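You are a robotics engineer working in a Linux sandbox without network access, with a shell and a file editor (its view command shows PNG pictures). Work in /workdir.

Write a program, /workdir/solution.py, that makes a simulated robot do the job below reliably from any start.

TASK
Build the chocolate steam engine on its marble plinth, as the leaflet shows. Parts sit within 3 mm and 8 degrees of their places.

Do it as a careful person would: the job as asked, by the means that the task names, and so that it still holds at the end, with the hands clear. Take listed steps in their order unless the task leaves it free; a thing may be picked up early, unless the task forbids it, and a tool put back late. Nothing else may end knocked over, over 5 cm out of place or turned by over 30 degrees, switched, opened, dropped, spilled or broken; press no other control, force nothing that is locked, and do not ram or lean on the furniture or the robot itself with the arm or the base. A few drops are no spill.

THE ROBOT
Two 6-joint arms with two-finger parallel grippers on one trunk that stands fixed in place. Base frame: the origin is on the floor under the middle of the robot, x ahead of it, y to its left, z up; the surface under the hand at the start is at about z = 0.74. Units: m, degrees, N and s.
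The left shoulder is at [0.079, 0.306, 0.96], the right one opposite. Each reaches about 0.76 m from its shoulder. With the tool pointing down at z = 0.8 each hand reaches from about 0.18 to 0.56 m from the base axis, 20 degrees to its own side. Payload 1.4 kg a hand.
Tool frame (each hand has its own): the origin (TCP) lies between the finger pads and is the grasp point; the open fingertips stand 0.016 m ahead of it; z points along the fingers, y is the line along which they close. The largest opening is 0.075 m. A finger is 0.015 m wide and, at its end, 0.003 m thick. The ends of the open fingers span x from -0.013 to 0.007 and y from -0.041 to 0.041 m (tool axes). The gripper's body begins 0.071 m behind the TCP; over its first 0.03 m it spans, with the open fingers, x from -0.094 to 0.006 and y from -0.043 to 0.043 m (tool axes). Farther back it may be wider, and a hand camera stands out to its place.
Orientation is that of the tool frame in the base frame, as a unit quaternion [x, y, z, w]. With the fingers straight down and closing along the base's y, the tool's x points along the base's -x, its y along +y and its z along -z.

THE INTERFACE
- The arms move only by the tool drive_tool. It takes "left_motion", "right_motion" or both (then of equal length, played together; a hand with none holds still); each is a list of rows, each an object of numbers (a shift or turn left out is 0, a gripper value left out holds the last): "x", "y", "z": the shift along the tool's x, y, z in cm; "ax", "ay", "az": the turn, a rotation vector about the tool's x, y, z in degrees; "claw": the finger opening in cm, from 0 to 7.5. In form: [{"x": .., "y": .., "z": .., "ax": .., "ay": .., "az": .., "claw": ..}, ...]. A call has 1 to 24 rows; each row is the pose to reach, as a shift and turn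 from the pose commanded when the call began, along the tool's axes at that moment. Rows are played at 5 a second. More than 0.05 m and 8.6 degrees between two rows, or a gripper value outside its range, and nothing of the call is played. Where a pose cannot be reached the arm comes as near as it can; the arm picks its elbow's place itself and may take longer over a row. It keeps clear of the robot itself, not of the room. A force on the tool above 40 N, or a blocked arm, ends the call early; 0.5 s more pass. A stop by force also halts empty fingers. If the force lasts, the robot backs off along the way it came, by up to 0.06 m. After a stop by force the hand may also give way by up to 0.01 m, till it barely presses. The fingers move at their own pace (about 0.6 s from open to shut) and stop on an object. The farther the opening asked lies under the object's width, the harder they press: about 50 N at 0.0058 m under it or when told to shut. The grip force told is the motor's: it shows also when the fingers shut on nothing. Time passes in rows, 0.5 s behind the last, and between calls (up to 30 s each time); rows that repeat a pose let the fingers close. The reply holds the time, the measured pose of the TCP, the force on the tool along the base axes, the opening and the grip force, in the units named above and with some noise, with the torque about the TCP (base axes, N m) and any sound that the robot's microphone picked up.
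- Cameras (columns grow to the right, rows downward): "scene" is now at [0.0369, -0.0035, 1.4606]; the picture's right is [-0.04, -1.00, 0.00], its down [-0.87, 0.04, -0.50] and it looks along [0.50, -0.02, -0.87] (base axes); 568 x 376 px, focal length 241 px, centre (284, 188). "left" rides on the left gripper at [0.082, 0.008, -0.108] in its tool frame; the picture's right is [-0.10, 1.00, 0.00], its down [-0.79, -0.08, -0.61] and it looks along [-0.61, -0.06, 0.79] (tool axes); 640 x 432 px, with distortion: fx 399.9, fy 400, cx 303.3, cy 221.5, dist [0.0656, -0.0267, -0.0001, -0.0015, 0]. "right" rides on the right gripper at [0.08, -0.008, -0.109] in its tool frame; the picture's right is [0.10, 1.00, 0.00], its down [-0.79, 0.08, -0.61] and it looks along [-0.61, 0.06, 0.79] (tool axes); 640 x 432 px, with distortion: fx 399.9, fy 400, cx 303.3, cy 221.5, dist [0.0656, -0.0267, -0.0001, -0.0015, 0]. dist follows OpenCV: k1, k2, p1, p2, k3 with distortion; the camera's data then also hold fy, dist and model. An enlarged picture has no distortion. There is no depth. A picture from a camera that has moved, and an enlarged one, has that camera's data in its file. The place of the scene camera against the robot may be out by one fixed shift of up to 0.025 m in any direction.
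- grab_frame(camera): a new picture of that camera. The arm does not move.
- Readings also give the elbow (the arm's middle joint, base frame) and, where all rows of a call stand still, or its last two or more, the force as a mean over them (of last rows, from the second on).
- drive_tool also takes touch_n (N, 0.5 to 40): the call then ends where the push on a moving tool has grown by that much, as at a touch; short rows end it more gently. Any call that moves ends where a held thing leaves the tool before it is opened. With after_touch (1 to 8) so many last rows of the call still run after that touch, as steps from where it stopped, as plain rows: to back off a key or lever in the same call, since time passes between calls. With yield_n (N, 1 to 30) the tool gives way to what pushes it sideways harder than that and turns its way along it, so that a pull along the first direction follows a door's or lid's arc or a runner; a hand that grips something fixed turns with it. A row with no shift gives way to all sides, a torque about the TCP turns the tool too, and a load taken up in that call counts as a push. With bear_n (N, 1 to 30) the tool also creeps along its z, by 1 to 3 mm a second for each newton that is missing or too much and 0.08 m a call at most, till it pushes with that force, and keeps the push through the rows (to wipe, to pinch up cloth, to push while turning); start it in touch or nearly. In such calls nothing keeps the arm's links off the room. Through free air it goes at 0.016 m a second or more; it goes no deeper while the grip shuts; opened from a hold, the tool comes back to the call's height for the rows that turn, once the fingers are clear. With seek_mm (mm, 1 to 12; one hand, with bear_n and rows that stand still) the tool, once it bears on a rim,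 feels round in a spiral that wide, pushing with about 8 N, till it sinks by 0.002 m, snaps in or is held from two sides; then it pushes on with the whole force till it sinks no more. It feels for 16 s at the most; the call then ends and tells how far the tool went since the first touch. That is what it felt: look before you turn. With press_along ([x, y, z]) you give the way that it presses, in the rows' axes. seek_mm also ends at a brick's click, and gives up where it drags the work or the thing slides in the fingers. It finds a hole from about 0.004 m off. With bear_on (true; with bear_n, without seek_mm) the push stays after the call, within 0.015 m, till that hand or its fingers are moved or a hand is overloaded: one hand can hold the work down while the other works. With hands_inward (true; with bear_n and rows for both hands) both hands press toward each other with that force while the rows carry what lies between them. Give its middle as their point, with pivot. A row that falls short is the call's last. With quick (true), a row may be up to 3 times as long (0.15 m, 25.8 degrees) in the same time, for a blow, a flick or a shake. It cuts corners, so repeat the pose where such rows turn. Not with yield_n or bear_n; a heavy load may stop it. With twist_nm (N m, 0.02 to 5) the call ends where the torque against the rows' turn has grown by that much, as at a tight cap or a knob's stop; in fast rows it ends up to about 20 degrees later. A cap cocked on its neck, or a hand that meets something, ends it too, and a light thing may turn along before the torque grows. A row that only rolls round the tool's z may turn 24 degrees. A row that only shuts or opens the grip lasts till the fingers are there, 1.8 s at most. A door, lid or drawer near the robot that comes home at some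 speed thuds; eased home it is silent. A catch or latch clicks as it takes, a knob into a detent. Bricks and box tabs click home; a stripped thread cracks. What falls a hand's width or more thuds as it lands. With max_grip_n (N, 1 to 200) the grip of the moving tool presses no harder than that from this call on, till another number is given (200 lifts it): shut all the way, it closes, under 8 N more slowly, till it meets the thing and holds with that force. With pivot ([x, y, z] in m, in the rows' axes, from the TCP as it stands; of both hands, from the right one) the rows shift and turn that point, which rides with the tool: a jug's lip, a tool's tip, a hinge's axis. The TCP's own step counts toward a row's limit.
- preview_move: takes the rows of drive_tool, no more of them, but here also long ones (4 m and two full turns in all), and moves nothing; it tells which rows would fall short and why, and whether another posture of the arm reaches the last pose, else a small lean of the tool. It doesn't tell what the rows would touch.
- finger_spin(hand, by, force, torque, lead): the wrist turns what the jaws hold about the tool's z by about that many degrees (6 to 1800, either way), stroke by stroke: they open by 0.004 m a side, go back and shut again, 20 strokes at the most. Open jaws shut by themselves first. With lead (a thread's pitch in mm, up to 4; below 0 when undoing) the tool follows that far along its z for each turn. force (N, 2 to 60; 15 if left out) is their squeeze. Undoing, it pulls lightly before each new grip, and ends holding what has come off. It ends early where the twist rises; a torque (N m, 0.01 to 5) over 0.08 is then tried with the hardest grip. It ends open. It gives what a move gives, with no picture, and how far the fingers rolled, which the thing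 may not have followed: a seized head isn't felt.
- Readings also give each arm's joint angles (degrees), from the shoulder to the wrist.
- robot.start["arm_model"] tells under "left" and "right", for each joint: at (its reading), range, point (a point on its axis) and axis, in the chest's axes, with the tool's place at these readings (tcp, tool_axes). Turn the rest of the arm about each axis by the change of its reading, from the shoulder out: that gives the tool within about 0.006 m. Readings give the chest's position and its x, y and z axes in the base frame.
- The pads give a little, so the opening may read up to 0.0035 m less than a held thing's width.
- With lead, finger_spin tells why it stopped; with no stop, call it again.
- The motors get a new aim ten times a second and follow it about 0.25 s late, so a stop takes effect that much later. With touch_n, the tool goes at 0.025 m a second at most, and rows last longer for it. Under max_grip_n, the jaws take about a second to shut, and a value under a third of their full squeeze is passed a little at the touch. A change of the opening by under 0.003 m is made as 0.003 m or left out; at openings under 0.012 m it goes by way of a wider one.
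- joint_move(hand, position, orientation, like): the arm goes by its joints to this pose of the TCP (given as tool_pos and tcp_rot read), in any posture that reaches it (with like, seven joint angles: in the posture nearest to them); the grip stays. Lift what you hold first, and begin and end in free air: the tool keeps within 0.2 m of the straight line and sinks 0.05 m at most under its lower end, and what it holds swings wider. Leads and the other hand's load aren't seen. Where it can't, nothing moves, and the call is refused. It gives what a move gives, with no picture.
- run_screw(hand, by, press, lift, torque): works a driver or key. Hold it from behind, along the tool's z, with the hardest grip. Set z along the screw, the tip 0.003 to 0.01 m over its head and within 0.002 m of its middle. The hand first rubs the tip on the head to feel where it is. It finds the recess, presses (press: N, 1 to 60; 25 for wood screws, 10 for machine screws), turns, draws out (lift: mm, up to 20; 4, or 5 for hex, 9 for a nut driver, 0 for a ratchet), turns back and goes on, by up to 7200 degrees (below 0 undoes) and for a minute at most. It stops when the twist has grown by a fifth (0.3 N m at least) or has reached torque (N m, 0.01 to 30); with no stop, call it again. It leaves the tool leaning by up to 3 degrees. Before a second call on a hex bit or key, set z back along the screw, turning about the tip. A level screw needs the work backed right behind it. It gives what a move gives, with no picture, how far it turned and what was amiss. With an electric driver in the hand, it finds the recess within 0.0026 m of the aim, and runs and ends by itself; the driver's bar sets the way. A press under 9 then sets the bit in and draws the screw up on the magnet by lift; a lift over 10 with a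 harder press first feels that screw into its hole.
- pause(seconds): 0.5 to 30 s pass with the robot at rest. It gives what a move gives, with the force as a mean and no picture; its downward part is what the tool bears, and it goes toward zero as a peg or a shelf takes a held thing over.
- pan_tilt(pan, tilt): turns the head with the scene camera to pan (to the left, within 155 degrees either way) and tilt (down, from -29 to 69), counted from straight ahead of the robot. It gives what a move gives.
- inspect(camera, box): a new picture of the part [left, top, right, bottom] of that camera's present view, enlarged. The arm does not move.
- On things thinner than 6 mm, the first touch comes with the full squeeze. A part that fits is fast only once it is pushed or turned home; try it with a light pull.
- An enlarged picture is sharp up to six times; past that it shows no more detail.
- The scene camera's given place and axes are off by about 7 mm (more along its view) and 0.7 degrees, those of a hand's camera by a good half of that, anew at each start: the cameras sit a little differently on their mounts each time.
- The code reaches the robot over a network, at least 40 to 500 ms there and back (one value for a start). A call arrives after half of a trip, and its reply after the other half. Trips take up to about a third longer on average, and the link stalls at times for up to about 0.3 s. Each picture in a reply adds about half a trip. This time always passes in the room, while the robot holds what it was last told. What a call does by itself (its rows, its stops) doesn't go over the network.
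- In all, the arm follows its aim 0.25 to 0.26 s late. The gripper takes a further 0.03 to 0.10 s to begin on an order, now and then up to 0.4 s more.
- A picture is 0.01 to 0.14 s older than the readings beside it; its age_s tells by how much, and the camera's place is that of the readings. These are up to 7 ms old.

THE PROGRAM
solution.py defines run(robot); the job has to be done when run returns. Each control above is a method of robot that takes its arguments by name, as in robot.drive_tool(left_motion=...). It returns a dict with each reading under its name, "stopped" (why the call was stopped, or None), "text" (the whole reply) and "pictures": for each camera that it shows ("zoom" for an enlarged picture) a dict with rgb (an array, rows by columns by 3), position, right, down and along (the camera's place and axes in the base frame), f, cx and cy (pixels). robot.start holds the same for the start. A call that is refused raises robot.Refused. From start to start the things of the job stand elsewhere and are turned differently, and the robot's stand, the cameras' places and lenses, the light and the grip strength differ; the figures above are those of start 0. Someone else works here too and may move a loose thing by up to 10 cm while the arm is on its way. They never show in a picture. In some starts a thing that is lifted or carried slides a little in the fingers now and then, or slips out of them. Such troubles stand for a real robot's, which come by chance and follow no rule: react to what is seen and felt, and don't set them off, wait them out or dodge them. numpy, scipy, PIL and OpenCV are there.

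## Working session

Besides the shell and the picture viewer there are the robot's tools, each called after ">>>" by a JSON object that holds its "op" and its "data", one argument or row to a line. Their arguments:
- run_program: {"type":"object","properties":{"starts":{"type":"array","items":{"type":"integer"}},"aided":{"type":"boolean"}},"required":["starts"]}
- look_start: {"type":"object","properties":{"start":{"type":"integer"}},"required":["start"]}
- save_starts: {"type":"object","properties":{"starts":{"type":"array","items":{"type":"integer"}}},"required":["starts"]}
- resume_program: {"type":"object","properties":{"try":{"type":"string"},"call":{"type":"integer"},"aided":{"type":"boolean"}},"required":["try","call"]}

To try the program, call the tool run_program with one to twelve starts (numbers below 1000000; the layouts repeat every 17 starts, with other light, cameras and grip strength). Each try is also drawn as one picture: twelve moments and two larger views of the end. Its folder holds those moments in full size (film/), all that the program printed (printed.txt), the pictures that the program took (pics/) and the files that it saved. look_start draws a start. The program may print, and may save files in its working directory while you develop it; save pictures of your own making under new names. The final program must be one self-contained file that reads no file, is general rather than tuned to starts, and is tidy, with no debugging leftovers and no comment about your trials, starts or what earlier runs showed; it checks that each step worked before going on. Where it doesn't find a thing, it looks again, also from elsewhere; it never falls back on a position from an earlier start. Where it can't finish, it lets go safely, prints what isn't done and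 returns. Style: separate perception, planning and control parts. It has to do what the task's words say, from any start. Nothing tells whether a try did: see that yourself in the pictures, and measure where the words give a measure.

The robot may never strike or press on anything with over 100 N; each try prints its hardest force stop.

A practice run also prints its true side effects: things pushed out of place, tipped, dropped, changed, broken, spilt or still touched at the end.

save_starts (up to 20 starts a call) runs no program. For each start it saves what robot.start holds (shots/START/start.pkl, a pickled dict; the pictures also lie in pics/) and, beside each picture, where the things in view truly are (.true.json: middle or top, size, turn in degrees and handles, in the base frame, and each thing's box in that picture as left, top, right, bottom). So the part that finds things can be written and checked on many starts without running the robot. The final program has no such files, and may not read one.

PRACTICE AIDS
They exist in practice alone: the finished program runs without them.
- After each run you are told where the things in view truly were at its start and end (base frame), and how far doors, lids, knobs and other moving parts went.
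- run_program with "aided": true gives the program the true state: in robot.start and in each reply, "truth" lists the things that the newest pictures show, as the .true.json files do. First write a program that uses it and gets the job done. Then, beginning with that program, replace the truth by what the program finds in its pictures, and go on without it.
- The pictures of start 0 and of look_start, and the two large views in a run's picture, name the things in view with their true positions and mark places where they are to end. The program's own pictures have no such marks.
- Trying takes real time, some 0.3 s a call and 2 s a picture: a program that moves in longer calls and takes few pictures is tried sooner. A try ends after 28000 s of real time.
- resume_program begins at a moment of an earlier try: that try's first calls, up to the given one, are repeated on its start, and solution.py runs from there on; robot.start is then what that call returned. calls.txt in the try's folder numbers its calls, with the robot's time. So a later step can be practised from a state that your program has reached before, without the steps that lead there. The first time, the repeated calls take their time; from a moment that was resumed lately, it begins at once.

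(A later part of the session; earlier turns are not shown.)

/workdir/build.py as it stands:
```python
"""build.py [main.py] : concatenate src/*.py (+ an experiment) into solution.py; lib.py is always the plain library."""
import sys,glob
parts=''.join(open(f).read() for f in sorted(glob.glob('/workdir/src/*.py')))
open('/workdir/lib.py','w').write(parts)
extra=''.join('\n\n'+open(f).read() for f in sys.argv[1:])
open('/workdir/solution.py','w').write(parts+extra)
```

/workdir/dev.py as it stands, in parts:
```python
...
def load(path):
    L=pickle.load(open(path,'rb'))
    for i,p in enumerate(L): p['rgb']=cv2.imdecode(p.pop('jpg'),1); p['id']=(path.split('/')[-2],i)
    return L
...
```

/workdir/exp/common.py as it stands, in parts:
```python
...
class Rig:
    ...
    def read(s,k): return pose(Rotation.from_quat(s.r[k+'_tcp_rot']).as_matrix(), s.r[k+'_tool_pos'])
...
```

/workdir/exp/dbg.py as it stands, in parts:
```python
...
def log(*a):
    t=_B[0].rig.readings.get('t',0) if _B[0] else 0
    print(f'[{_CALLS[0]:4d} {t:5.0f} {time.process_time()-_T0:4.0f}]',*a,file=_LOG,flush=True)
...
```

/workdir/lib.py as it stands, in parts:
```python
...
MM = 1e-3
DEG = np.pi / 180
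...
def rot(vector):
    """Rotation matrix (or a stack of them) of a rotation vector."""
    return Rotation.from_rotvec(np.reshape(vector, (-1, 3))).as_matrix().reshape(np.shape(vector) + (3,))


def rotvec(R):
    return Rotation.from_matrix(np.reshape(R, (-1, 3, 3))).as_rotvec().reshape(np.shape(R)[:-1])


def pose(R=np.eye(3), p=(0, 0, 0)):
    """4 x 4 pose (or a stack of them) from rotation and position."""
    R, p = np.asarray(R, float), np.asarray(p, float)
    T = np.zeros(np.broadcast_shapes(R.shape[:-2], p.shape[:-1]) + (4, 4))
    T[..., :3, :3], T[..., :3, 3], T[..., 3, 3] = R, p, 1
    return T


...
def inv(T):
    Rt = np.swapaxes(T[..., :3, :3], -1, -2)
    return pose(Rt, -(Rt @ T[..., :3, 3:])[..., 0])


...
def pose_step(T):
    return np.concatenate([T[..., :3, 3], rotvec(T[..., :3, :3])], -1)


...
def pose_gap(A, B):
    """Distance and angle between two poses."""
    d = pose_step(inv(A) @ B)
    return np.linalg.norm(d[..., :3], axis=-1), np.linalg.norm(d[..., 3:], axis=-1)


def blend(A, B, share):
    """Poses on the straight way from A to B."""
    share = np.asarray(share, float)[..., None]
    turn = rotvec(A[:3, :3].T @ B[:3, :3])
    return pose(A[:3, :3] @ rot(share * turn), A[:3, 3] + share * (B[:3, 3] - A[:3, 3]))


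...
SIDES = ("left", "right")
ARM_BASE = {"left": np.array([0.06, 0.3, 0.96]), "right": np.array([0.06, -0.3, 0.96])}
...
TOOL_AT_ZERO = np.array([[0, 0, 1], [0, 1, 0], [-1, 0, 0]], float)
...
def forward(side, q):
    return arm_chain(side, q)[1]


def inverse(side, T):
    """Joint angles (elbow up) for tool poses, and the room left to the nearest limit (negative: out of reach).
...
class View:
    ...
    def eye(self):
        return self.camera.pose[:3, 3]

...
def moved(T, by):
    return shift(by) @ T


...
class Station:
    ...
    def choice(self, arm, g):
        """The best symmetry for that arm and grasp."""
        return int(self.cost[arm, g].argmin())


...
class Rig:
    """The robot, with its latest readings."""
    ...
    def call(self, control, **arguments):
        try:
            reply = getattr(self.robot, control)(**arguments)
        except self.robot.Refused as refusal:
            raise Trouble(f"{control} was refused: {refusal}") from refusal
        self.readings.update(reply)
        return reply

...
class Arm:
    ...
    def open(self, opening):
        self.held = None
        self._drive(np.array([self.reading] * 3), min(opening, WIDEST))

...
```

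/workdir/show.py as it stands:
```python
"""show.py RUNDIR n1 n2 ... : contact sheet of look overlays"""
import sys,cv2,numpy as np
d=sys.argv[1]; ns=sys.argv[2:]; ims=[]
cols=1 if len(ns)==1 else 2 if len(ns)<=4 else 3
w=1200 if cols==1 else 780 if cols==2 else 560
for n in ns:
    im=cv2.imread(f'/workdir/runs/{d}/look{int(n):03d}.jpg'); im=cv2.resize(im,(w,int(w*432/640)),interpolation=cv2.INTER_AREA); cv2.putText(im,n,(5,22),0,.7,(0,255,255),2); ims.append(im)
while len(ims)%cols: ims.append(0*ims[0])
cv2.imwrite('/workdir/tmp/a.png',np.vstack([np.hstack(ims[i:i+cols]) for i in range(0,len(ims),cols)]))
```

```bash
cd /workdir && tail -n +17 runs/012_start2/log.txt | cut -c1-190 | head -150
```

```text
[  46    84   13]   travel r n=1 q=[ 42.  55.  39.  70.   0. 104.] miss [-0.4  1.9  1.5] 0.7
[  49    86   14] look7 r d=0.9mm 1.0deg sup 0.81 boar:0.61/175 
[  49    86   14] PLAN wheelset (508,385,764) tilt 7^ yaw 30 -> l cost 0.4 w51 seat2 tool (484,160,787) tilt 0v yaw 92 from (506,384,768) tilt 8v yaw -150 0.4s
[  51    94   14]   travel r n=2 q=[-80. -10. 112.  70.   0.   0.] miss [ 1.5 -0.9 -0.8] 0.2
[  52    98   14]   travel l n=1 q=[ 10.  46.  77.  48.   5. -22.] miss [ 2.3  2.3 -1.5] 0.7
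[  55    99   14] look8 l d=2.1mm 0.4deg sup 0.91  
[  55    99   15]   identified wheelset [1.2 1.2 0.4] 0.2
[  56   102   15]   line miss [-0.6 -0.2 -0.1] 0.7 F=[-1.5  0.4  0.4]
[  56   102   15]   settle True n=0 from [-0.6 -0.2 -0.1] 0.7 to [-0.6 -0.2 -0.1] 0.7 F=[-1.5  0.4  0.4]
[  59   103   15] look9 l d=0.7mm 0.1deg sup 0.83  
[  60   106   15]   line miss [-1.   0.   0.5] 0.3 F=[-4.6 -2.2  0.5]
[  63   111   15]   settle False n=3 from [-1.   0.   0.5] 0.3 to [ 0.8 -0.2  1.2] 0.2 F=[0.  0.  0.1]
[  66   112   15] look10 l d=0.7mm 0.1deg sup 0.90  
[  66   112   15]   settle True n=0 from [-0.9 -0.1  1.1] 2.5 to [-0.9 -0.1  1.1] 2.5 F=[0.5 1.6 0.2]
[  68   117   15]   close gap 50.4 F 11.7 moved [-0.5 -0.6 -1.4  0.3  0.1 -0. ]
[  69   118   15]   line miss [0.8 0.4 2.4] 0.2 F=[ 2.  -0.1 -1.6]
[  72   120   16] look11 l d=2.8mm 0.3deg sup 0.93   held 0.48/481 [-0.   0.4  0.3 -0.2 -0.3 -0.2]
[  72   120   16] PLAN wheelset in hand -> l cost 0.1 w51 seat2 tool (484,160,786) tilt 3v yaw 92 0.1s
[  74   127   16]   travel l n=2 q=[-26.  50.  68.  64.   4.  61.] miss [1.7 0.1 2. ] 0.5
[  77   128   16] look12 l d=2.8mm 0.5deg sup 0.75   held 0.80/365 [ 0.3 -0.   0.2  0.3 -2.8 -0.1]
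[  78   131   16]   line miss [-1.1  1.6 -4.8] 0.6 F=[-0.2 -0.1 -0.3]
[  81   136   16]   settle True n=3 from [-1.1  1.6 -4.8] 0.6 to [-0.1  0.3  0.1] 0.0 F=[-1.8  0.6 -0.2]
[  84   137   16] look13 l d=0.4mm 0.0deg sup 0.72   held 0.79/355 [-0.1 -0.4  0.   2.1  0.5  1.8]
[  86   141   16]   settle True n=2 from [0.1 0.6 0.1] 2.8 to [-0.2 -0.4  0.3] 0.2 F=[ 1.4 -1.7 -0.1]
[  89   142   17] look14 l d=0.7mm 0.2deg sup 0.75   held 0.70/331 [-0.  -0.   0.  -0.  -0.1 -0. ]
[  92   148   17]   settle True n=3 from [ 0.2 -0.9  0.6] 0.1 to [ 0.2 -0.2 -1.4] 0.2 F=[-3.8  3.2  0.3]
[  95   149   17] look15 l d=0.6mm 0.1deg sup 0.77   held 0.80/355 [-0.1  0.   0.1 -0.1  0.7 -0.2]
[  96   152   17]   line miss [-1.2  0.3 -5.2] 0.5 F=[-1.6  1.2  0.9]
[  98   155   17]   settle False n=2 from [-1.2  0.3 -5.2] 0.5 to [0.  0.4 6.2] 0.3 F=[-0.4  0.5 -0.3]
[ 101   156   18] look16 l d=0.5mm 0.1deg sup 0.79   held 0.46/311 [ 0.3 -0.  -0.3  0.1 -2.8  0.1]
[ 102   160   18]   line miss [ 1.1 -1.3 -2.4] 0.5 F=[-1.   0.8  1.5]
[ 104   163   18]   settle False n=2 from [ 1.1 -1.3 -2.4] 0.5 to [ 0.7 -1.1 -2.2] 0.5 F=[-0.7  0.8  4.9]
[ 107   164   19] look17 l d=0.3mm 0.1deg sup 0.80   held 0.74/296 [ 0.3  0.2 -0.3 -0.5 -4.7 -0.8]
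[ 107   164   19]   lowered False [-0.5  1.3  3.4] 1.0 F=[-0.2 -0.2  3.5]
[ 108   168   19]   line miss [-0.4  0.8 13.7] 0.2 F=[ 3.2 -1.9 -1.2]
[ 109   169   19]   line miss [-1.4  0.5 -4.9] 1.1 F=[-1.2  1.  -1. ]
[ 110   170   19]   settle True n=1 from [-1.4  0.5 -4.9] 1.1 to [-0.1 -0.3  0.8] 0.2 F=[-1.1  0.6  0.3]
[ 113   172   20] look18 l d=0.8mm 0.1deg sup 0.73   held 0.77/361 [-0.2 -0.2  0.5  0.9  0.7  0.7]
[ 114   175   20]   line miss [0.3 0.1 2.2] 0.6 F=[ 1.7 -1.  -1.2]
[ 115   176   20]   settle True n=1 from [0.3 0.1 2.2] 0.6 to [ 0.7 -0.2  1.1] 0.2 F=[ 0.8 -0.6 -0.9]
[ 118   178   21] look19 l d=0.1mm 0.1deg sup 0.73   held 0.74/336 [-0.  -0.  -0.1 -0.1 -0.3  0.1]
[ 119   181   21]   line miss [-0.5  0.5 -7. ] 0.4 F=[0.1 0.3 0.3]
[ 121   184   21]   settle False n=2 from [-0.5  0.5 -7. ] 0.4 to [-0.4 -0.7 -2.2] 0.2 F=[-1.3  0.9  3.2]
[ 124   185   21] look20 l d=0.5mm 0.0deg sup 0.73   held 0.72/356 [-0.3  0.4  0.4 -1.9  1.6 -1.8]
[ 124   185   21]   lowered True [0.8 0.8 2.6] 2.8 F=[-1.4  0.3  2.2]
[ 126   191   21]   line miss [ 0.4 -2.   7. ] 0.4 F=[ 0.3  0.3 -1.3]
[ 129   192   22] look21 l d=0.4mm 0.1deg sup 0.81  
[ 129   192   22] SEATED True wheelset [0.1 1.2 0.9] 1.3
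[ 129   192   22] PLAN wheelset (606,455,763) tilt 5^ yaw 1 -> l cost 0.3 w51 seat1 tool (486,96,787) tilt 0v yaw 92 from (603,455,766) tilt 25v yaw -180 0.2s
[ 131   199   22]   travel l n=2 q=[16. 55. 64. 37. -5. 13.] miss [-0.5 -0.7 -1.8] 0.7
[ 134   200   22] look22 l d=3.4mm 0.4deg sup 0.94  
[ 134   200   22]   identified wheelset [-0.3 -0.1  0.5] 1.0
[ 135   203   22]   line miss [ 0.4 -0.9  5.1] 0.5 F=[ 3.6  0.7 -0.7]
[ 136   205   22]   settle True n=1 from [ 0.4 -0.9  5.1] 0.5 to [ 0.2 -0.1  0.9] 0.1 F=[ 1.5  1.  -0.8]
[ 139   206   23] look23 l d=0.3mm 0.1deg sup 0.90  
[ 140   209   23]   line miss [-0.7 -1.  -6.2] 0.9 F=[-6.1 -0.8  0.9]
[ 141   211   23]   settle True n=1 from [-0.7 -1.  -6.2] 0.9 to [-0.2  0.8 -0.2] 0.2 F=[-2.  -0.8 -0.6]
[ 144   212   23] look24 l d=1.0mm 0.0deg sup 0.90  
[ 145   215   23]   settle True n=1 from [-0.4 -0.1 -0.6] 4.5 to [-0.3  0.2  0. ] 0.2 F=[-1.9 -0.2  0.3]
[ 147   218   23]   close gap 50.7 F 7.6 moved [1.  0.1 1.  0.  0.1 0. ]
[ 148   220   23]   line miss [2.1 0.9 7.7] 0.7 F=[-0.4 -0.6 -0.9]
[ 151   221   23] look25 l d=1.0mm 0.0deg sup 0.94   held 0.75/473 [-1.3  0.4 -2.1 -0.3  2.3 -0.3]
[ 151   221   23] PLAN wheelset in hand -> l cost 0.4 w52 seat1 tool (485,97,784) tilt 2v yaw 91 0.0s
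[ 153   228   24]   travel l n=2 q=[-31.  55.  57.  67.  -0.  56.] miss [-0.9  0.4 -4.5] 0.5
[ 156   230   24] look26 l d=1.7mm 0.4deg sup 0.83   held 0.58/330 [ 0.  -0.   0.   0.2 -0.3  0. ]
[ 157   233   24]   line miss [-0.8 -0.5 -1.1] 0.5 F=[-0.3  0.4  1.8]
[ 162   240   24]   settle False n=5 from [-0.8 -0.5 -1.2] 0.5 to [-0.   0.9 -1.2] 0.1 F=[ 3.7 -2.7 -0.8]
[ 165   241   25] look27 l d=0.5mm 0.0deg sup 0.85   held 0.78/362 [-0.2 -0.3  0.2  2.4  1.8  1.2]
[ 168   247   25]   settle True n=3 from [ 0.8  0.8 -1.2] 3.3 to [-0.3  0.3 -0.8] 0.2 F=[ 3.1 -2.   0.2]
[ 171   248   26] look28 l d=0.6mm 0.1deg sup 0.87   held 0.61/357 [-0.   0.3  0.1 -2.3 -0.1 -1.4]
[ 173   253   26]   settle True n=2 from [-0.3  0.2 -1. ] 2.8 to [-0.1 -0.2 -0.4] 0.2 F=[-0.9  0.8 -0.3]
[ 176   254   26] look29 l d=1.2mm 0.1deg sup 0.85   held 0.80/363 [-0.  -0.3 -0.1  2.2 -0.1  1.4]
[ 181   262   26]   settle False n=5 from [ 0.8  0.7 -1.1] 2.8 to [-0.3  0.4 -2.4] 0.1 F=[-1.4  0.6  0.4]
[ 184   264   27] look30 l d=1.0mm 0.1deg sup 0.88   held 0.75/358 [ 0.1  0.3  0.2 -2.3 -0.3 -1.3]
[ 185   267   27]   line miss [-0.5  1.6 -1. ] 0.5 F=[ 4.5 -1.8  0. ]
[ 185   267   27]   settle True n=0 from [-0.6  1.6 -1. ] 0.5 to [-0.6  1.6 -1. ] 0.5 F=[ 4.5 -1.8  0. ]
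[ 188   269   28] look31 l d=1.1mm 0.1deg sup 0.81   held 0.68/351 [-0.  -0.  -0.2  0.   0.4  0.1]
[ 189   272   28]   line miss [-0.3 -1.3 -5.4] 0.3 F=[-0.9  0.8  0.8]
[ 191   275   28]   settle False n=2 from [-0.3 -1.3 -5.4] 0.3 to [-0.4 -1.1 -2.2] 0.3 F=[-0.7  1.   5.4]
[ 194   276   28] look32 l d=0.9mm 0.2deg sup 0.79   held 0.72/305 [-0.  -0.  -0.6 -0.1  0.1 -0.2]
[ 194   276   28]   lowered False [0.5 1.7 3.9] 0.5 F=[0.1 0.5 3.3]
[ 195   280   28]   line miss [ 1.2  0.2 15.8] 0.5 F=[-0.3  0.2 -0.8]
[ 196   281   28]   line miss [ 0.7 -0.2 -0.4] 0.6 F=[ 0.2 -0.7 -1. ]
[ 199   285   28]   settle True n=3 from [ 0.7 -0.2 -0.4] 0.6 to [ 0.4  0.1 -0.4] 0.0 F=[-1.3  0.2 -0.2]
[ 202   287   29] look33 l d=0.9mm 0.1deg sup 0.84   held 0.65/367 [ 0.1 -0.3  0.1  1.9 -0.3  1.2]
[ 204   291   29]   settle True n=2 from [ 0.5 -0.4 -1. ] 2.2 to [-0.3  0.1  0.6] 0.4 F=[ 2.4 -0.6 -0.9]
[ 207   293   29] look34 l d=0.6mm 0.1deg sup 0.87   held 0.73/358 [-0.2  0.3  0.2 -2.2  2.  -1.1]
[ 212   301   29]   settle False n=5 from [-0.9 -0.2  0.5] 3.6 to [-0.6 -0.1  1.2] 0.1 F=[ 1.7 -0.8 -0.6]
[ 215   302   30] look35 l d=1.3mm 0.1deg sup 0.85   held 0.52/373 [ 0.1 -0.3 -0.1  2.  -0.5  1.1]
[ 218   308   30]   settle True n=3 from [ 0.2  0.1 -0.2] 2.2 to [ 0.4 -0.2 -0. ] 0.1 F=[ 1.1 -0.8 -0.6]
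[ 221   309   30] look36 l d=0.6mm 0.1deg sup 0.86   held 0.58/368 [-0.1  0.3  0.1 -2.   0.7 -1.1]
[ 222   312   30]   line miss [-0.8  2.3 -5.4] 0.8 F=[-2.9  2.3  0.6]
[ 223   314   30]   settle True n=1 from [-0.9  2.3 -5.4] 0.8 to [-0.6 -0.4 -0. ] 0.2 F=[ 0.1 -0.2  0. ]
[ 226   315   31] look37 l d=1.6mm 0.1deg sup 0.86   held 0.45/367 [ 0.2 -0.2 -0.3  1.6 -2.   0.6]
[ 227   319   31]   line miss [ 0.2 -2.2 -6. ] 0.4 F=[1.6 0.  3.4]
[ 229   322   31]   settle False n=2 from [ 0.3 -2.2 -6. ] 0.4 to [ 0.3 -1.5 -4.8] 0.3 F=[0.4 1.  6. ]
[ 232   323   32] look38 l d=1.4mm 0.2deg sup 0.81   held 0.49/328 [-0.1  0.3 -0.4 -0.6  0.2 -0.7]
[ 232   323   32]   lowered False [0.5 2.5 6.6] 1.2 F=[-0.3  0.8  5.6]
[ 233   326   32]   line miss [ 0.1  0.4 19.5] 0.4 F=[-1.3  0.8 -1.2]
[ 234   328   32]   line miss [-0.4  2.   1.1] 0.5 F=[ 4.2 -2.6 -1.2]
[ 235   329   32]   settle True n=1 from [-0.4  2.   1.1] 0.5 to [ 0.1  0.3 -0.3] 0.3 F=[ 0.   0.2 -0.4]
[ 238   330   33] look39 l d=0.5mm 0.1deg sup 0.84   held 0.47/381 [ 0.  -0.3 -0.   2.   0.2  1.2]
[ 239   334   33]   settle True n=1 from [ 0.6 -0.1 -0.5] 2.4 to [ 0.4 -0.2  0.4] 0.6 F=[ 0.2 -0.3 -0.9]
[ 242   335   34] look40 l d=0.6mm 0.2deg sup 0.84   held 0.56/367 [ 0.1  0.3  0.2 -2.2 -0.6 -1.2]
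[ 244   339   34]   settle True n=2 from [-0.1 -0.8  0.4] 2.2 to [-0.1  0.2 -1. ] 0.2 F=[-0.9  0.5  0.4]
[ 247   341   35] look41 l d=0.3mm 0.1deg sup 0.83   held 0.55/376 [ 0.  -0.3 -0.2  2.  -0.4  1.1]
[ 252   350   35]   settle True n=5 from [ 0.5  0.3 -1.3] 2.3 to [0.4 0.1 0.1] 0.2 F=[-0.9 -0.5 -0.5]
[ 255   351   35] look42 l d=0.6mm 0.1deg sup 0.85   held 0.59/361 [-0.1  0.3  0.2 -2.1  1.2 -1.1]
[ 256   354   35]   line miss [-0.6  0.4  1.1] 0.2 F=[-0.8 -0.5  0.4]
[ 256   354   35]   settle True n=0 from [-0.6  0.4  1.1] 0.2 to [-0.6  0.4  1.1] 0.2 F=[-0.8 -0.5  0.4]
[ 259   355   36] look43 l d=1.3mm 0.2deg sup 0.82   held 0.57/364 [-0.  -0.4 -0.1  2.3  0.7  1.5]
[ 260   358   36]   line miss [ 0.4 -2.3 -4.7] 0.5 F=[ 0.3 -1.5  2.2]
[ 262   361   36]   settle False n=2 from [ 0.4 -2.3 -4.7] 0.5 to [ 0.8 -1.6 -3.9] 0.3 F=[0.5 0.3 5.9]
[ 265   363   37] look44 l d=1.4mm 0.2deg sup 0.82   held 0.53/320 [-0.1  0.4 -0.5 -1.5  0.7 -1.1]
[ 265   363   37]   lowered False [0.  2.6 5.8] 2.1 F=[0.3 0.2 5. ]
[ 266   366   37]   line miss [ 0.5 -0.2 20.2] 0.5 F=[-1.  -0.8 -0.9]
[ 266   366   37] TROUBLE the wheelset doesn't go into its place
[ 267   368   37]   line miss [-0.6  2.1 -1.3] 0.5 F=[-0.7  0.6 -0.8]
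[ 267   368   37] PLAN wheelset in hand -> l cost 0.8 w52 seat0 tool (487,50,783) tilt 6v yaw 92 0.0s
[ 268   370   37]   travel l n=1 q=[-35.  61.  46.  69.  -2.  52.] miss [-1.8  3.3 -8.4] 1.0
[ 271   371   38] look45 l d=0.7mm 0.3deg sup 0.91   held 0.65/480 [ 0.3  0.1 -0.2 -0.6 -2.  -0.3]
[ 272   375   38]   line miss [-0.1 -0.3  0.6] 0.2 F=[ 5.5 -3.8 -1.3]
[ 272   375   38]   settle True n=0 from [-0.1 -0.3  0.6] 0.2 to [-0.1 -0.3  0.6] 0.2 F=[ 5.5 -3.8 -1.3]
[ 275   376   38] look46 l d=1.4mm 0.1deg sup 0.86   held 0.63/416 [ 0.  -0.4 -0.4  2.1 -0.1  2. ]
[ 280   384   38]   settle False n=5 from [ 0.3 -1.4  1.1] 2.6 to [-0.7  1.1 -0.9] 0.3 F=[-1.1  1.1  0.4]
[ 283   386   38] look47 l d=0.3mm 0.1deg sup 0.90   held 0.78/469 [ 0.1  0.4  0.3 -1.9 -0.2 -1.9]
[ 285   390   38]   settle True n=2 from [-1.   0.8 -0.9] 2.9 to [0.1 0.3 0. ] 0.3 F=[ 0.1 -0.6  0.6]
[ 288   391   39] look48 l d=0.9mm 0.1deg sup 0.87   held 0.77/470 [ 0.1 -0.4 -0.1  2.  -0.1  1.6]
[ 291   397   39]   settle True n=3 from [ 1.3  0.8 -0.1] 2.7 to [-0.3 -0.2 -0.2] 0.2 F=[ 2.6 -1.8 -0.4]
[ 294   398   39] look49 l d=0.6mm 0.1deg sup 0.89   held 0.67/412 [-0.4  0.4  0.1 -2.1  3.1 -1.5]
[ 295   401   39]   line miss [-0.4  1.4 -1.4] 0.5 F=[ 4.7 -3.7 -0.3]
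[ 296   402   39]   settle True n=1 from [-0.4  1.4 -1.4] 0.5 to [0.8 1.3 0.8] 0.4 F=[-5.   4.  -0.3]
[ 299   404   40] look50 l d=0.7mm 0.2deg sup 0.87   held 0.63/404 [ 0.3 -0.4 -0.5  1.8 -2.5  1.7]
[ 300   407   40]   line miss [ 0.8 -1.1 -4.9] 0.4 F=[-0.6  0.1 -0.3]
[ 302   410   40]   settle False n=2 from [ 0.8 -1.1 -4.9] 0.4 to [ 0.6 -1.2 -3.6] 0.4 F=[-1.   1.2  3.8]
[ 305   412   41] look51 l d=0.6mm 0.1deg sup 0.87   held 0.49/299 [-0.1  0.4  0.4 -2.1  1.5 -1.7]
[ 305   412   41]   lowered False [-0.5  1.5  3.8] 3.1 F=[-0.6  0.8  3.3]
[ 306   415   41]   line miss [ 0.   0.1 15.5] 0.3 F=[-0.3  0.6 -1.3]
[ 307   416   41]   line miss [-0.2  3.5 -4.7] 0.8 F=[ 0.2  0.4 -1.4]
[ 312   424   41]   settle True n=5 from [-0.2  3.5 -4.7] 0.8 to [0.2 0.2 0.3] 0.4 F=[ 0.7 -1.   0.4]
[ 315   425   42] look52 l d=0.6mm 0.1deg sup 0.86   held 0.59/462 [-0.  -0.4 -0.1  2.2  0.6  1.6]
[ 318   431   42]   settle True n=3 from [0.4 0.1 0.8] 3.0 to [-0.1 -0.3  0.7] 0.2 F=[ 0.9 -0.3 -0.7]
[ 321   432   43] look53 l d=0.3mm 0.1deg sup 0.88   held 0.70/445 [-0.1  0.4  0.1 -2.   1.6 -1.6]
[ 324   438   43]   settle True n=3 from [-0.4 -0.5  0.8] 3.1 to [-0.1 -0.   0.5] 0.3 F=[-0.2 -0.3  0.2]
[ 327   440   44] look54 l d=0.3mm 0.1deg sup 0.86   held 0.75/461 [ 0.7  0.1 -0.4 -0.1 -6.1 -0.2]
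[ 331   447   44]   settle True n=4 from [ 0.  -0.6 -0.1] 6.2 to [-0.1 -0.3 -1.1] 0.1 F=[-0.7  0.3 -0.8]
[ 334   448   44] look55 l d=0.5mm 0.1deg sup 0.87   held 0.73/406 [ 0.  -0.4 -0.4  2.1 -1.1  1.9]
[ 335   451   44]   line miss [0.4 0.  2. ] 0.7 F=[ 1.2 -1.1 -0.3]
[ 337   454   44]   settle False n=2 from [0.4 0.  2. ] 0.7 to [ 0.4  0.1 -3.1] 0.5 F=[-1.5  1.1 -0.1]
[ 340   455   45] look56 l d=0.3mm 0.1deg sup 0.90   held 0.80/410 [-0.1  0.5  0.3 -2.  -0.6 -1.8]
```

```bash
cd /workdir && python3 show.py 012_start2 28 29 38 21; ls exp; grep -n -E "PLAN|TROUBLE|SEATED|lowered|close|STOP|SOUND" runs/012_start2/log.txt | tail -n +20 | cut -c1-200; echo; grep -E "PLAN|TROUBLE|SEATED|lowered|close|STOP|SOUND" runs/012_start10/log.txt | cut -c1-200; tail -12 runs/012_start10/log.txt | cut -c1-200
```

```text
common.py
dbg.py
e1.py
e2.py
e3.py
e4.py
e5.py
few.py
199:[ 401   534   49]   close gap 50.4 F 11.0 moved [ 0.1 -0.3 -0.   0.1  0.1  0.2]
202:[ 405   537   49] PLAN wheelset in hand -> l cost 0.4 w51 seat1 tool (486,96,788) tilt 29v yaw 92 0.0s
217:[ 447   591   54]   lowered False [ 1.4  0.2 19. ] 0.2 F=[0.3 0.5 1.8]
234:[ 485   638   58]   lowered False [ 0.7 -0.4  5.6] 1.3 F=[-1.5  2.   5.6]
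245:[ 503   661   61]   lowered True [0.2 1.3 1.6] 0.4 F=[-2.8  1.6  6. ]
248:[ 508   668   61] SEATED True wheelset [-0.5  1.   0.7] 2.1
249:[ 508   668   62] PLAN footplate (774,418,744) tilt 2^ yaw -172 -> l cost 5.2 w54 seat3 tool (485,125,816) tilt 54v yaw 92 from (748,415,760) tilt 52v yaw -172 1.1s
260:[ 524   692   64]   close gap 53.1 F 20.7 moved [-0.3 -0.6  0.6  0.1  0.   0.1]
263:[ 528   696   64] PLAN footplate in hand -> l cost 2.1 w54 seat3 tool (485,125,816) tilt 54v yaw 92 0.0s
276:[ 557   734   67]   lowered True [ 0.7 -0.2  0.5] 0.2 F=[0.3 0.  1.8]
279:[ 562   740   68] SEATED True footplate [0.5 0.3 1.2] 0.5
280:[ 562   740   68] PLAN boiler (396,295,741) tilt 0^ yaw 92 -> l cost 0.2 w42 seat4 tool (487,72,841) tilt 15v yaw 92 from (395,298,770) tilt 15v yaw 92 0.4s
291:[ 576   760   70]   close gap 41.1 F 21.0 moved [ 0.   0.2  0.5  0.  -0.   0.2]
294:[ 580   763   70] PLAN boiler in hand -> l cost 0.1 w42 seat4 tool (487,72,839) tilt 15v yaw 92 0.0s
303:[ 597   785   72]   lowered False [ 1.2 -1.7  8. ] 0.7 F=[-0.4  0.   6.2]
319:[ 639   836   75]   lowered False [ 7.5 -4.8  9.1] 3.1 F=[-2.3  0.7 18.1]
335:[ 681   889   78]   lowered False [ 2.9 -2.2  4. ] 0.8 F=[ 0.3 -0.9  1.4]
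337:[ 682   892   78] TROUBLE the boiler doesn't go into its place

[  52   106   15] PLAN wheelset (377,110,758) tilt 0^ yaw 48 -> r cost 0.3 w51 seat2 tool (484,-33,786) tilt 15v yaw -93 from (375,108,761) tilt 15v yaw -132 0.1s
[  71   134   16]   close gap 50.2 F 11.5 moved [ 0.4 -0.2 -0.4  0.2 -0.2  0.1]
[  75   137   17] PLAN wheelset in hand -> r cost 1.3 w51 seat2 tool (484,-35,784) tilt 11v yaw -93 0.0s
[ 118   192   21]   lowered True [-0.  -1.   1.9] 0.9 F=[-1.1 -0.7 -0.1]
[ 123   199   22] SEATED True wheelset [ 0.  -0.6  0.6] 1.5
[ 123   199   22] PLAN wheelset (529,414,764) tilt 1^ yaw -1 -> l cost 0.5 w51 seat0 tool (490,83,787) tilt 0v yaw 87 from (526,414,768) tilt 14v yaw 179 0.3s
[ 144   235   23]   close gap 50.5 F 7.5 moved [-0.1  0.4 -0.1 -0.   0.   0. ]
[ 148   238   24] PLAN wheelset in hand -> l cost 0.1 w52 seat0 tool (490,79,786) tilt 3v yaw -94 0.0s
[ 188   288   27]   lowered True [ 0.9 -0.9  2.2] 0.7 F=[-0.2 -0.6  3.5]
[ 193   294   27] SEATED True wheelset [-0.7 -0.9  0.4] 1.0
[ 193   294   27] PLAN wheelset (288,391,759) tilt 3^ yaw 147 -> l cost 0.2 w51 seat1 tool (488,36,786) tilt 15v yaw 87 from (287,391,763) tilt 3v yaw 147 0.2s
[ 209   318   28]   close gap 50.2 F 12.8 moved [-0.9  0.8  0.1 -0.2  0.3 -0. ]
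[ 213   321   28] PLAN wheelset in hand -> l cost 0.0 w51 seat1 tool (487,37,789) tilt 8v yaw 88 0.0s
[ 255   377   32]   lowered True [ 0.1 -0.1  1.7] 1.7 F=[ 0.5 -0.9  1.3]
[ 260   383   33] SEATED True wheelset [-0.   0.4  0.8] 1.5
[ 260   383   35] PLAN footplate (641,195,747) tilt 0^ yaw 85 -> l cost 12.9 w54 table tool (290,-21,757) tilt 33v yaw 90 from (636,188,764) tilt 36v yaw 97 1.8s
[ 264   391   37] PLAN footplate (642,195,748) tilt 0^ yaw 85 -> l cost 13.8 w54 table tool (290,-20,756) tilt 42v yaw 90 from (637,189,764) tilt 44v yaw 98 0.9s
[ 278   413   40]   close gap 54.8 F 23.5 moved [ 0.   0.1  1.1 -0.2 -0.   0.1]
[ 282   416   44] PLAN footplate in hand -> None 2.0s
[ 282   416   44] TROUBLE there is no place for the footplate
[ 283   422   46] PLAN footplate in hand -> None 2.0s
[ 283   422   46] TROUBLE there is no place for the footplate
[ 276   408   40] look47 l d=0.8mm 0.0deg sup 0.82 plin:0.51/58 whee:0.68/22 
[ 276   408   40]   settle True n=0 from [ 0.1 -0.8  0.6] 0.6 to [ 0.1 -0.8  0.6] 0.6 F=[ 0.1 -0.1 -0.3]
[ 278   413   40]   close gap 54.8 F 23.5 moved [ 0.   0.1  1.1 -0.2 -0.   0.1]
[ 279   414   40]   line miss [ 6.9 -0.4 15.1] 2.2 F=[ 4.   0.5 -1.8]
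[ 282   416   41] look48 l d=1.3mm 0.0deg sup 0.81   held 0.58/495 [-1.1  1.  -0.3  5.  -0.8  3.8]
[ 282   416   44] PLAN footplate in hand -> None 2.0s
[ 282   416   44] TROUBLE there is no place for the footplate
[ 283   422   44]   line miss [1.1 0.5 0.6] 0.3 F=[ 0.6  0.  -1.7]
[ 283   422   46] PLAN footplate in hand -> None 2.0s
[ 283   422   46] TROUBLE there is no place for the footplate
[ 285   432   46]   travel l n=2 q=[ 80. -10. 112.  70.   0.   0.] miss [-0.4  1.5 -1.6] 0.8
[ 285   432   46] END open ['footplate', 'boiler', 'bunker', 'cab', 'lamp', 'funnel', 'steam dome', 'sand dome', 'truffle', 'truffle', 'roof']
```

View /workdir/tmp/a.png

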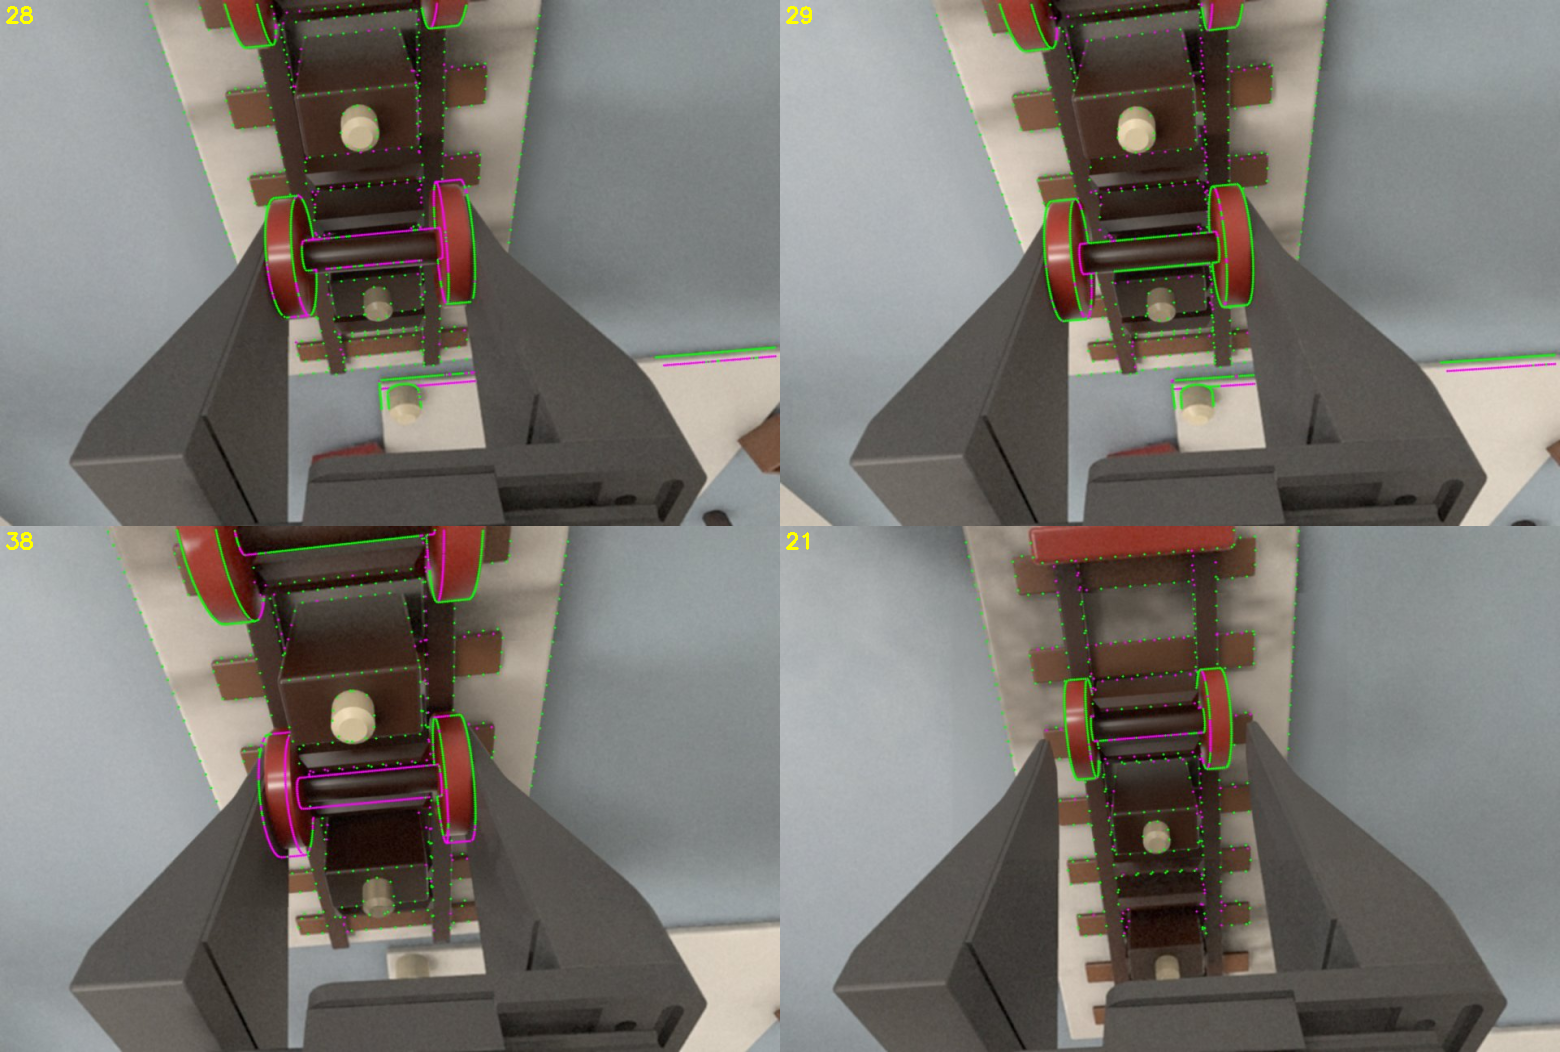

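```bash
cd /workdir && cat > exp/e6.py <<'EOF'
import pickle
def run(robot):
    rig=Rig(robot); rng=np.random.default_rng(int(abs(robot.start['left_tool_pos'][0])*1e4)); L=[]
    def rd(side,r): return (r['t'],pose(Rotation.from_quat(r[side+'_tcp_rot']).as_matrix(),r[side+'_tool_pos']),np.r_[r[side+'_ft_force'],r[side+'_wrist_torque']])
    cmd={s:rd(s,robot.start)[1] for s in SIDES}
    def drive(paths,tag):
        m={}
        for s,P in paths.items():
            steps=pose_step(inv(cmd[s])@P)*np.r_[[100]*3,[1/DEG]*3]
            m[s+'_motion']=[dict(zip(("x","y","z","ax","ay","az"),st.tolist())) for st in steps]; cmd[s]=P[-1]
        r=rig.call('drive_tool',**m); r2=rig.call('pause',seconds=0.5); r3=rig.call('pause',seconds=1.0) if len(L)%8==0 else r2
        for s in paths: L.append((s,tag,paths[s],rd(s,r),rd(s,r2),rd(s,r3),r['stopped'],'as far' in r['text']))
    for k,(rr,tilt,roll) in enumerate([(.33,0,0),(.45,10,60),(.6,35,-30),(.68,55,0)]):
        base={}
        for s in SIDES:
            yaw=(-10 if s=='left' else 10)*DEG
            R=rot(yaw*Z)@rot((np.pi/2-tilt*DEG)*Y)@rot(roll*DEG*X)@TOOL_AT_ZERO
            base[s]=pose(R,ARM_BASE[s]*(1,1,0)+rr*rot(yaw*Z)@X+.9*Z)
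        drive({s:blend(cmd[s],base[s],np.linspace(0,1,17)[1:]) for s in SIDES},(k,'go'))
        for i in range(36):
            rows=int(rng.choice([1,3,8])); P={}
            for s in SIDES:
                size=rng.choice([1,3,8,20])*MM
                goal=moved(cmd[s]@pose(rot(rng.normal(size=3)*size*.8)),rng.normal(size=3)*size*(.5,.5,1)*.7)
                if pose_gap(goal,base[s])[0]>25*MM: goal=blend(cmd[s],base[s],.7)
                P[s]=blend(cmd[s],goal,np.linspace(0,1,rows+1)[1:])
            drive(P,(k,rows))
    pickle.dump(L,open('log.pkl','wb')); print(rig.call('pause',seconds=0.5)['text'])
EOF
python3 build.py exp/e6.py; python3 - <<'EOF'
import json,glob,collections
S=collections.defaultdict(collections.Counter)
for f in glob.glob('/workdir/shots/*/pics/*scene*.true.json')+glob.glob('/workdir/shots/*/*scene*.true.json'):
    d=json.load(open(f)); d=d if isinstance(d,list) else d.get('things',d)
    for t in d:
        if 'size' in t: S[t['name']][tuple(t['size'])]+=1
for k,v in S.items(): print(k,v.most_common(3))
EOF
```

```text
marble track plinth [((0.25, 0.11, 0.069), 21)]
chocolate wheelset [((0.034, 0.051, 0.034), 62)]
chocolate footplate [((0.202, 0.054, 0.018), 21)]
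chocolate boiler [((0.092, 0.042, 0.057), 21)]
chocolate funnel [((0.026, 0.026, 0.037), 19)]
steam dome [((0.023, 0.023, 0.022), 21)]
sand dome [((0.018, 0.018, 0.017), 17)]
chocolate cab [((0.042, 0.048, 0.056), 21)]
cab roof [((0.048, 0.054, 0.018), 20)]
coal bunker [((0.032, 0.053, 0.024), 19)]
coal truffle [((0.02, 0.02, 0.024), 41)]
parts board [((0.27, 0.25, 0.01), 17), ((0.27, 0.25, 0.006), 15)]
chocolate lamp [((0.016, 0.016, 0.021), 15)]
```

>>> {"op": "run_program", "data": {
  "starts": [2,10]
}}

```text
start 2: the program ran to its end; ended at 508 s after 334 calls; force stops 0; side effects: none; picture: runs/013_start2/film.png
truly, at the start (base frame, m): marble track plinth middle [0.478, 0.095, 0.774], turned 92.0 degrees; chocolate wheelset middle [0.498, 0.376, 0.763], turned 31.0 degrees; chocolate wheelset middle [0.596, 0.446, 0.763], turned -179.0 degrees; chocolate wheelset middle [0.345, 0.466, 0.757], turned 163.0 degrees; chocolate footplate middle [0.76, 0.412, 0.754], turned -171.0 degrees; chocolate boiler middle [0.387, 0.284, 0.768], turned 93.0 degrees; chocolate funnel middle [0.531, -0.181, 0.764], turned -173.0 degrees; steam dome middle [0.535, -0.42, 0.751], turned -57.0 degrees; sand dome middle [0.493, -0.07, 0.754], turned 54.0 degrees; chocolate lamp middle [0.515, -0.328, 0.756], turned -120.0 degrees; chocolate cab middle [0.46, -0.153, 0.771], turned 115.0 degrees; cab roof middle [0.638, 0.517, 0.755], turned -94.0 degrees; coal bunker middle [0.753, -0.148, 0.756], turned -117.0 degrees; coal truffle middle [0.769, -0.295, 0.752], turned 161.0 degrees; coal truffle middle [0.646, -0.349, 0.749], turned 176.0 degrees; parts board middle [0.603, 0.398, 0.745], turned -90.0 degrees
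truly, at the end (base frame, m): marble track plinth middle [0.478, 0.095, 0.774], turned 92.0 degrees; chocolate wheelset middle [0.498, 0.376, 0.763], turned 31.0 degrees; chocolate wheelset middle [0.596, 0.446, 0.763], turned -179.0 degrees; chocolate wheelset middle [0.345, 0.466, 0.757], turned 163.0 degrees; chocolate footplate middle [0.76, 0.412, 0.754], turned -171.0 degrees; chocolate boiler middle [0.387, 0.284, 0.768], turned 93.0 degrees; chocolate funnel middle [0.531, -0.181, 0.764], turned -173.0 degrees; chocolate lamp middle [0.515, -0.328, 0.756], turned -120.0 degrees; chocolate cab middle [0.46, -0.153, 0.771], turned 115.0 degrees; cab roof middle [0.638, 0.517, 0.755], turned -94.0 degrees; coal bunker middle [0.753, -0.148, 0.756], turned -117.0 degrees; coal truffle middle [0.646, -0.349, 0.749], turned 176.0 degrees; leaflet middle [0.883, 0.121, 0.873], turned -81.0 degrees; parts board middle [0.608, -0.194, 0.743], turned -89.0 degrees; parts board middle [0.603, 0.398, 0.745], turned -90.0 degrees
t: 507.6
left_tool_pos: [0.7334, 0.1767, 0.9028]
left_tcp_rot: [0.073, 0.882, -0.036, 0.463]
left_ft_force: [-2.1, 0.6, -0.8]
left_mean force: [-2.29, 0.4, -0.18]
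left_wrist_torque: [0.03, 0.0, 0.01]
left_finger_gap: 0.075
left_grasp_force: 0.2
left_joint angles: [10.6, 65.3, 0.0, 37.2, 22.1, 91.1, 0.5]
left_elbow: [0.3151, 0.2522, 1.07]
right_tool_pos: [0.7198, -0.1809, 0.8983]
right_tcp_rot: [-0.073, 0.88, 0.033, 0.468]
right_ft_force: [1.0, -0.1, -1.2]
right_mean force: [1.61, 0.0, -0.48]
right_wrist_torque: [0.01, -0.03, 0.01]
right_finger_gap: 0.075
right_grasp_force: 0.0
right_joint angles: [10.6, 58.7, 0.0, 51.3, 14.2, 91.5, 0.3]
right_elbow: [0.301, -0.255, 1.0969]
chest position: [0.0, 0.0, 0.9599]
chest axes: [[1.0, 0.0, 0.0], [0.0, 1.0, 0.0], [0.0, 0.0, 1.0]]
head pan, tilt: [13.8, 61.1]

start 10: the program ran to its end; ended at 511 s after 334 calls; force stops 0; side effects: none; picture: runs/013_start10/film.png
truly, at the start (base frame, m): marble track plinth middle [0.482, 0.037, 0.774], turned -93.0 degrees; chocolate wheelset middle [0.37, 0.12, 0.757], turned 48.0 degrees; chocolate wheelset middle [0.519, 0.424, 0.763], turned 0.0 degrees; chocolate wheelset middle [0.28, 0.4, 0.757], turned 148.0 degrees; chocolate footplate middle [0.634, 0.207, 0.755], turned 86.0 degrees; chocolate boiler middle [0.742, 0.397, 0.768], turned -53.0 degrees; chocolate funnel middle [0.476, -0.438, 0.751], turned -167.0 degrees; steam dome middle [0.27, -0.232, 0.751], turned -17.0 degrees; sand dome middle [0.354, -0.159, 0.748], turned 162.0 degrees; chocolate lamp middle [0.638, -0.099, 0.75], turned -14.0 degrees; chocolate cab middle [0.812, -0.222, 0.768], turned 149.0 degrees; cab roof middle [0.336, 0.513, 0.749], turned -173.0 degrees; coal bunker middle [0.622, -0.02, 0.752], turned 108.0 degrees; coal truffle middle [0.506, -0.258, 0.758], turned 139.0 degrees; coal truffle middle [0.599, -0.241,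 0.758], turned 107.0 degrees; parts board middle [0.55, 0.323, 0.745], turned -86.0 degrees
truly, at the end (base frame, m): marble track plinth middle [0.482, 0.037, 0.774], turned -93.0 degrees; chocolate wheelset middle [0.37, 0.12, 0.757], turned 48.0 degrees; chocolate wheelset middle [0.519, 0.424, 0.763], turned 0.0 degrees; chocolate wheelset middle [0.28, 0.4, 0.757], turned 148.0 degrees; chocolate footplate middle [0.634, 0.207, 0.755], turned 86.0 degrees; chocolate boiler middle [0.742, 0.397, 0.768], turned -53.0 degrees; steam dome middle [0.27, -0.232, 0.751], turned -17.0 degrees; sand dome middle [0.354, -0.159, 0.748], turned 162.0 degrees; chocolate lamp middle [0.638, -0.099, 0.75], turned -14.0 degrees; chocolate cab middle [0.812, -0.222, 0.768], turned 149.0 degrees; cab roof middle [0.336, 0.513, 0.749], turned -173.0 degrees; coal bunker middle [0.622, -0.02, 0.752], turned 108.0 degrees; coal truffle middle [0.506, -0.258, 0.758], turned 139.0 degrees; coal truffle middle [0.599, -0.241, 0.758], turned 107.0 degrees; leaflet middle [0.82, 0.064, 0.873], turned -83.0 degrees; parts board middle [0.55, 0.323, 0.745], turned -86.0 degrees
t: 510.7
left_tool_pos: [0.7283, 0.1876, 0.903]
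left_tcp_rot: [0.083, 0.881, -0.042, 0.465]
left_ft_force: [-2.2, 0.0, 0.1]
left_mean force: [-1.58, 0.44, 0.31]
left_wrist_torque: [-0.03, -0.02, -0.01]
left_finger_gap: 0.0751
left_grasp_force: 0.2
left_joint angles: [9.4, 61.7, 0.0, 44.4, 18.4, 89.0, -0.9]
left_elbow: [0.309, 0.2589, 1.085]
right_tool_pos: [0.7356, -0.171, 0.9079]
right_tcp_rot: [-0.066, 0.874, 0.028, 0.481]
right_ft_force: [-1.9, -0.8, 0.2]
right_mean force: [-1.7, -0.64, -0.22]
right_wrist_torque: [-0.03, -0.03, -0.04]
right_finger_gap: 0.0751
right_grasp_force: 0.0
right_joint angles: [11.5, 63.6, 0.0, 40.9, 17.9, 93.2, 1.1]
right_elbow: [0.311, -0.249, 1.0771]
chest position: [0.0001, -0.0002, 0.96]
chest axes: [[1.0, 0.0, 0.0], [0.0, 1.0, 0.0], [0.0, 0.0, 1.0]]
head pan, tilt: [-0.4, 66.3]
```

```bash
cd /workdir && cat > tmp/t.py <<'EOF'
import sys; sys.path.insert(0,'/workdir')
from lib import *
import pickle
np.set_printoptions(precision=2,suppress=True,linewidth=200)
def jac(side,q):
    T=forward(side,q); P=forward(side,q+1e-5*np.eye(6))
    return np.hstack([(P[:,:3,3]-T[:3,3]),rotvec(P[:,:3,:3]@T[:3,:3].T)]).T/1e-5
W=1500; im=np.full((6*170,W,3),255,np.uint8)
L=pickle.load(open('runs/013_start2/log.pkl','rb')); side='left'
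R=[l for l in L if l[0]==side]
qc=np.array([inverse(side,l[2][-1])[0] for l in R]); q1=np.array([inverse(side,l[3][1])[0] for l in R]); q2=np.array([inverse(side,l[4][1])[0] for l in R]); q3=np.array([inverse(side,l[5][1])[0] for l in R])
tau=np.array([jac(side,q).T@l[4][2] for q,l in zip(q2,R)])
print('creep 1->2',np.std(q2-q1,0)/DEG,'2->3',np.std((q3-q2)[::4],0)/DEG, sum(l[7] for l in R))
for j in range(6):
    for k in range(4):
        s=slice(37*k,37*k+37); off=np.median(qc[s,j]); c=(qc[s,j]-off)/DEG; m=(q2[s,j]-off)/DEG; m-=np.mean(m-c); m1=(q1[s,j]-q2[s,j])/DEG+m
        sc=70/max(np.abs(c).max(),.5)
        xs=10+k*372+np.arange(37)*10; y0=85+170*j
        cv2.polylines(im,[np.column_stack([xs,y0-c*sc]).astype(np.int32)],False,(255,0,0),1,cv2.LINE_AA)
        cv2.polylines(im,[np.column_stack([xs,y0-m*sc]).astype(np.int32)],False,(0,0,255),1,cv2.LINE_AA)
        for x,y in zip(xs,y0-m1*sc): cv2.circle(im,(int(x),int(y)),1,(0,150,0),-1)
        e=c-m; cv2.putText(im,f'j{j} +-{70/sc:.1f} e {e.min():.2f} {e.max():.2f} corr {np.corrcoef(e,tau[s,j])[0,1]:.2f} K {np.polyfit(e*DEG,tau[s,j],1)[0]:.0f}',(xs[0],y0-70),0,.42,(0,0,0),1)
cv2.imwrite('tmp/a.png',im)
EOF
python3 -c "exec(open('tmp/t.py').read())"
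```

```text
creep 1->2 [0.04 0.07 0.13 0.1  0.06 0.04] 2->3 [0.01 0.03 0.05 0.04 0.02 0.02] 0
```

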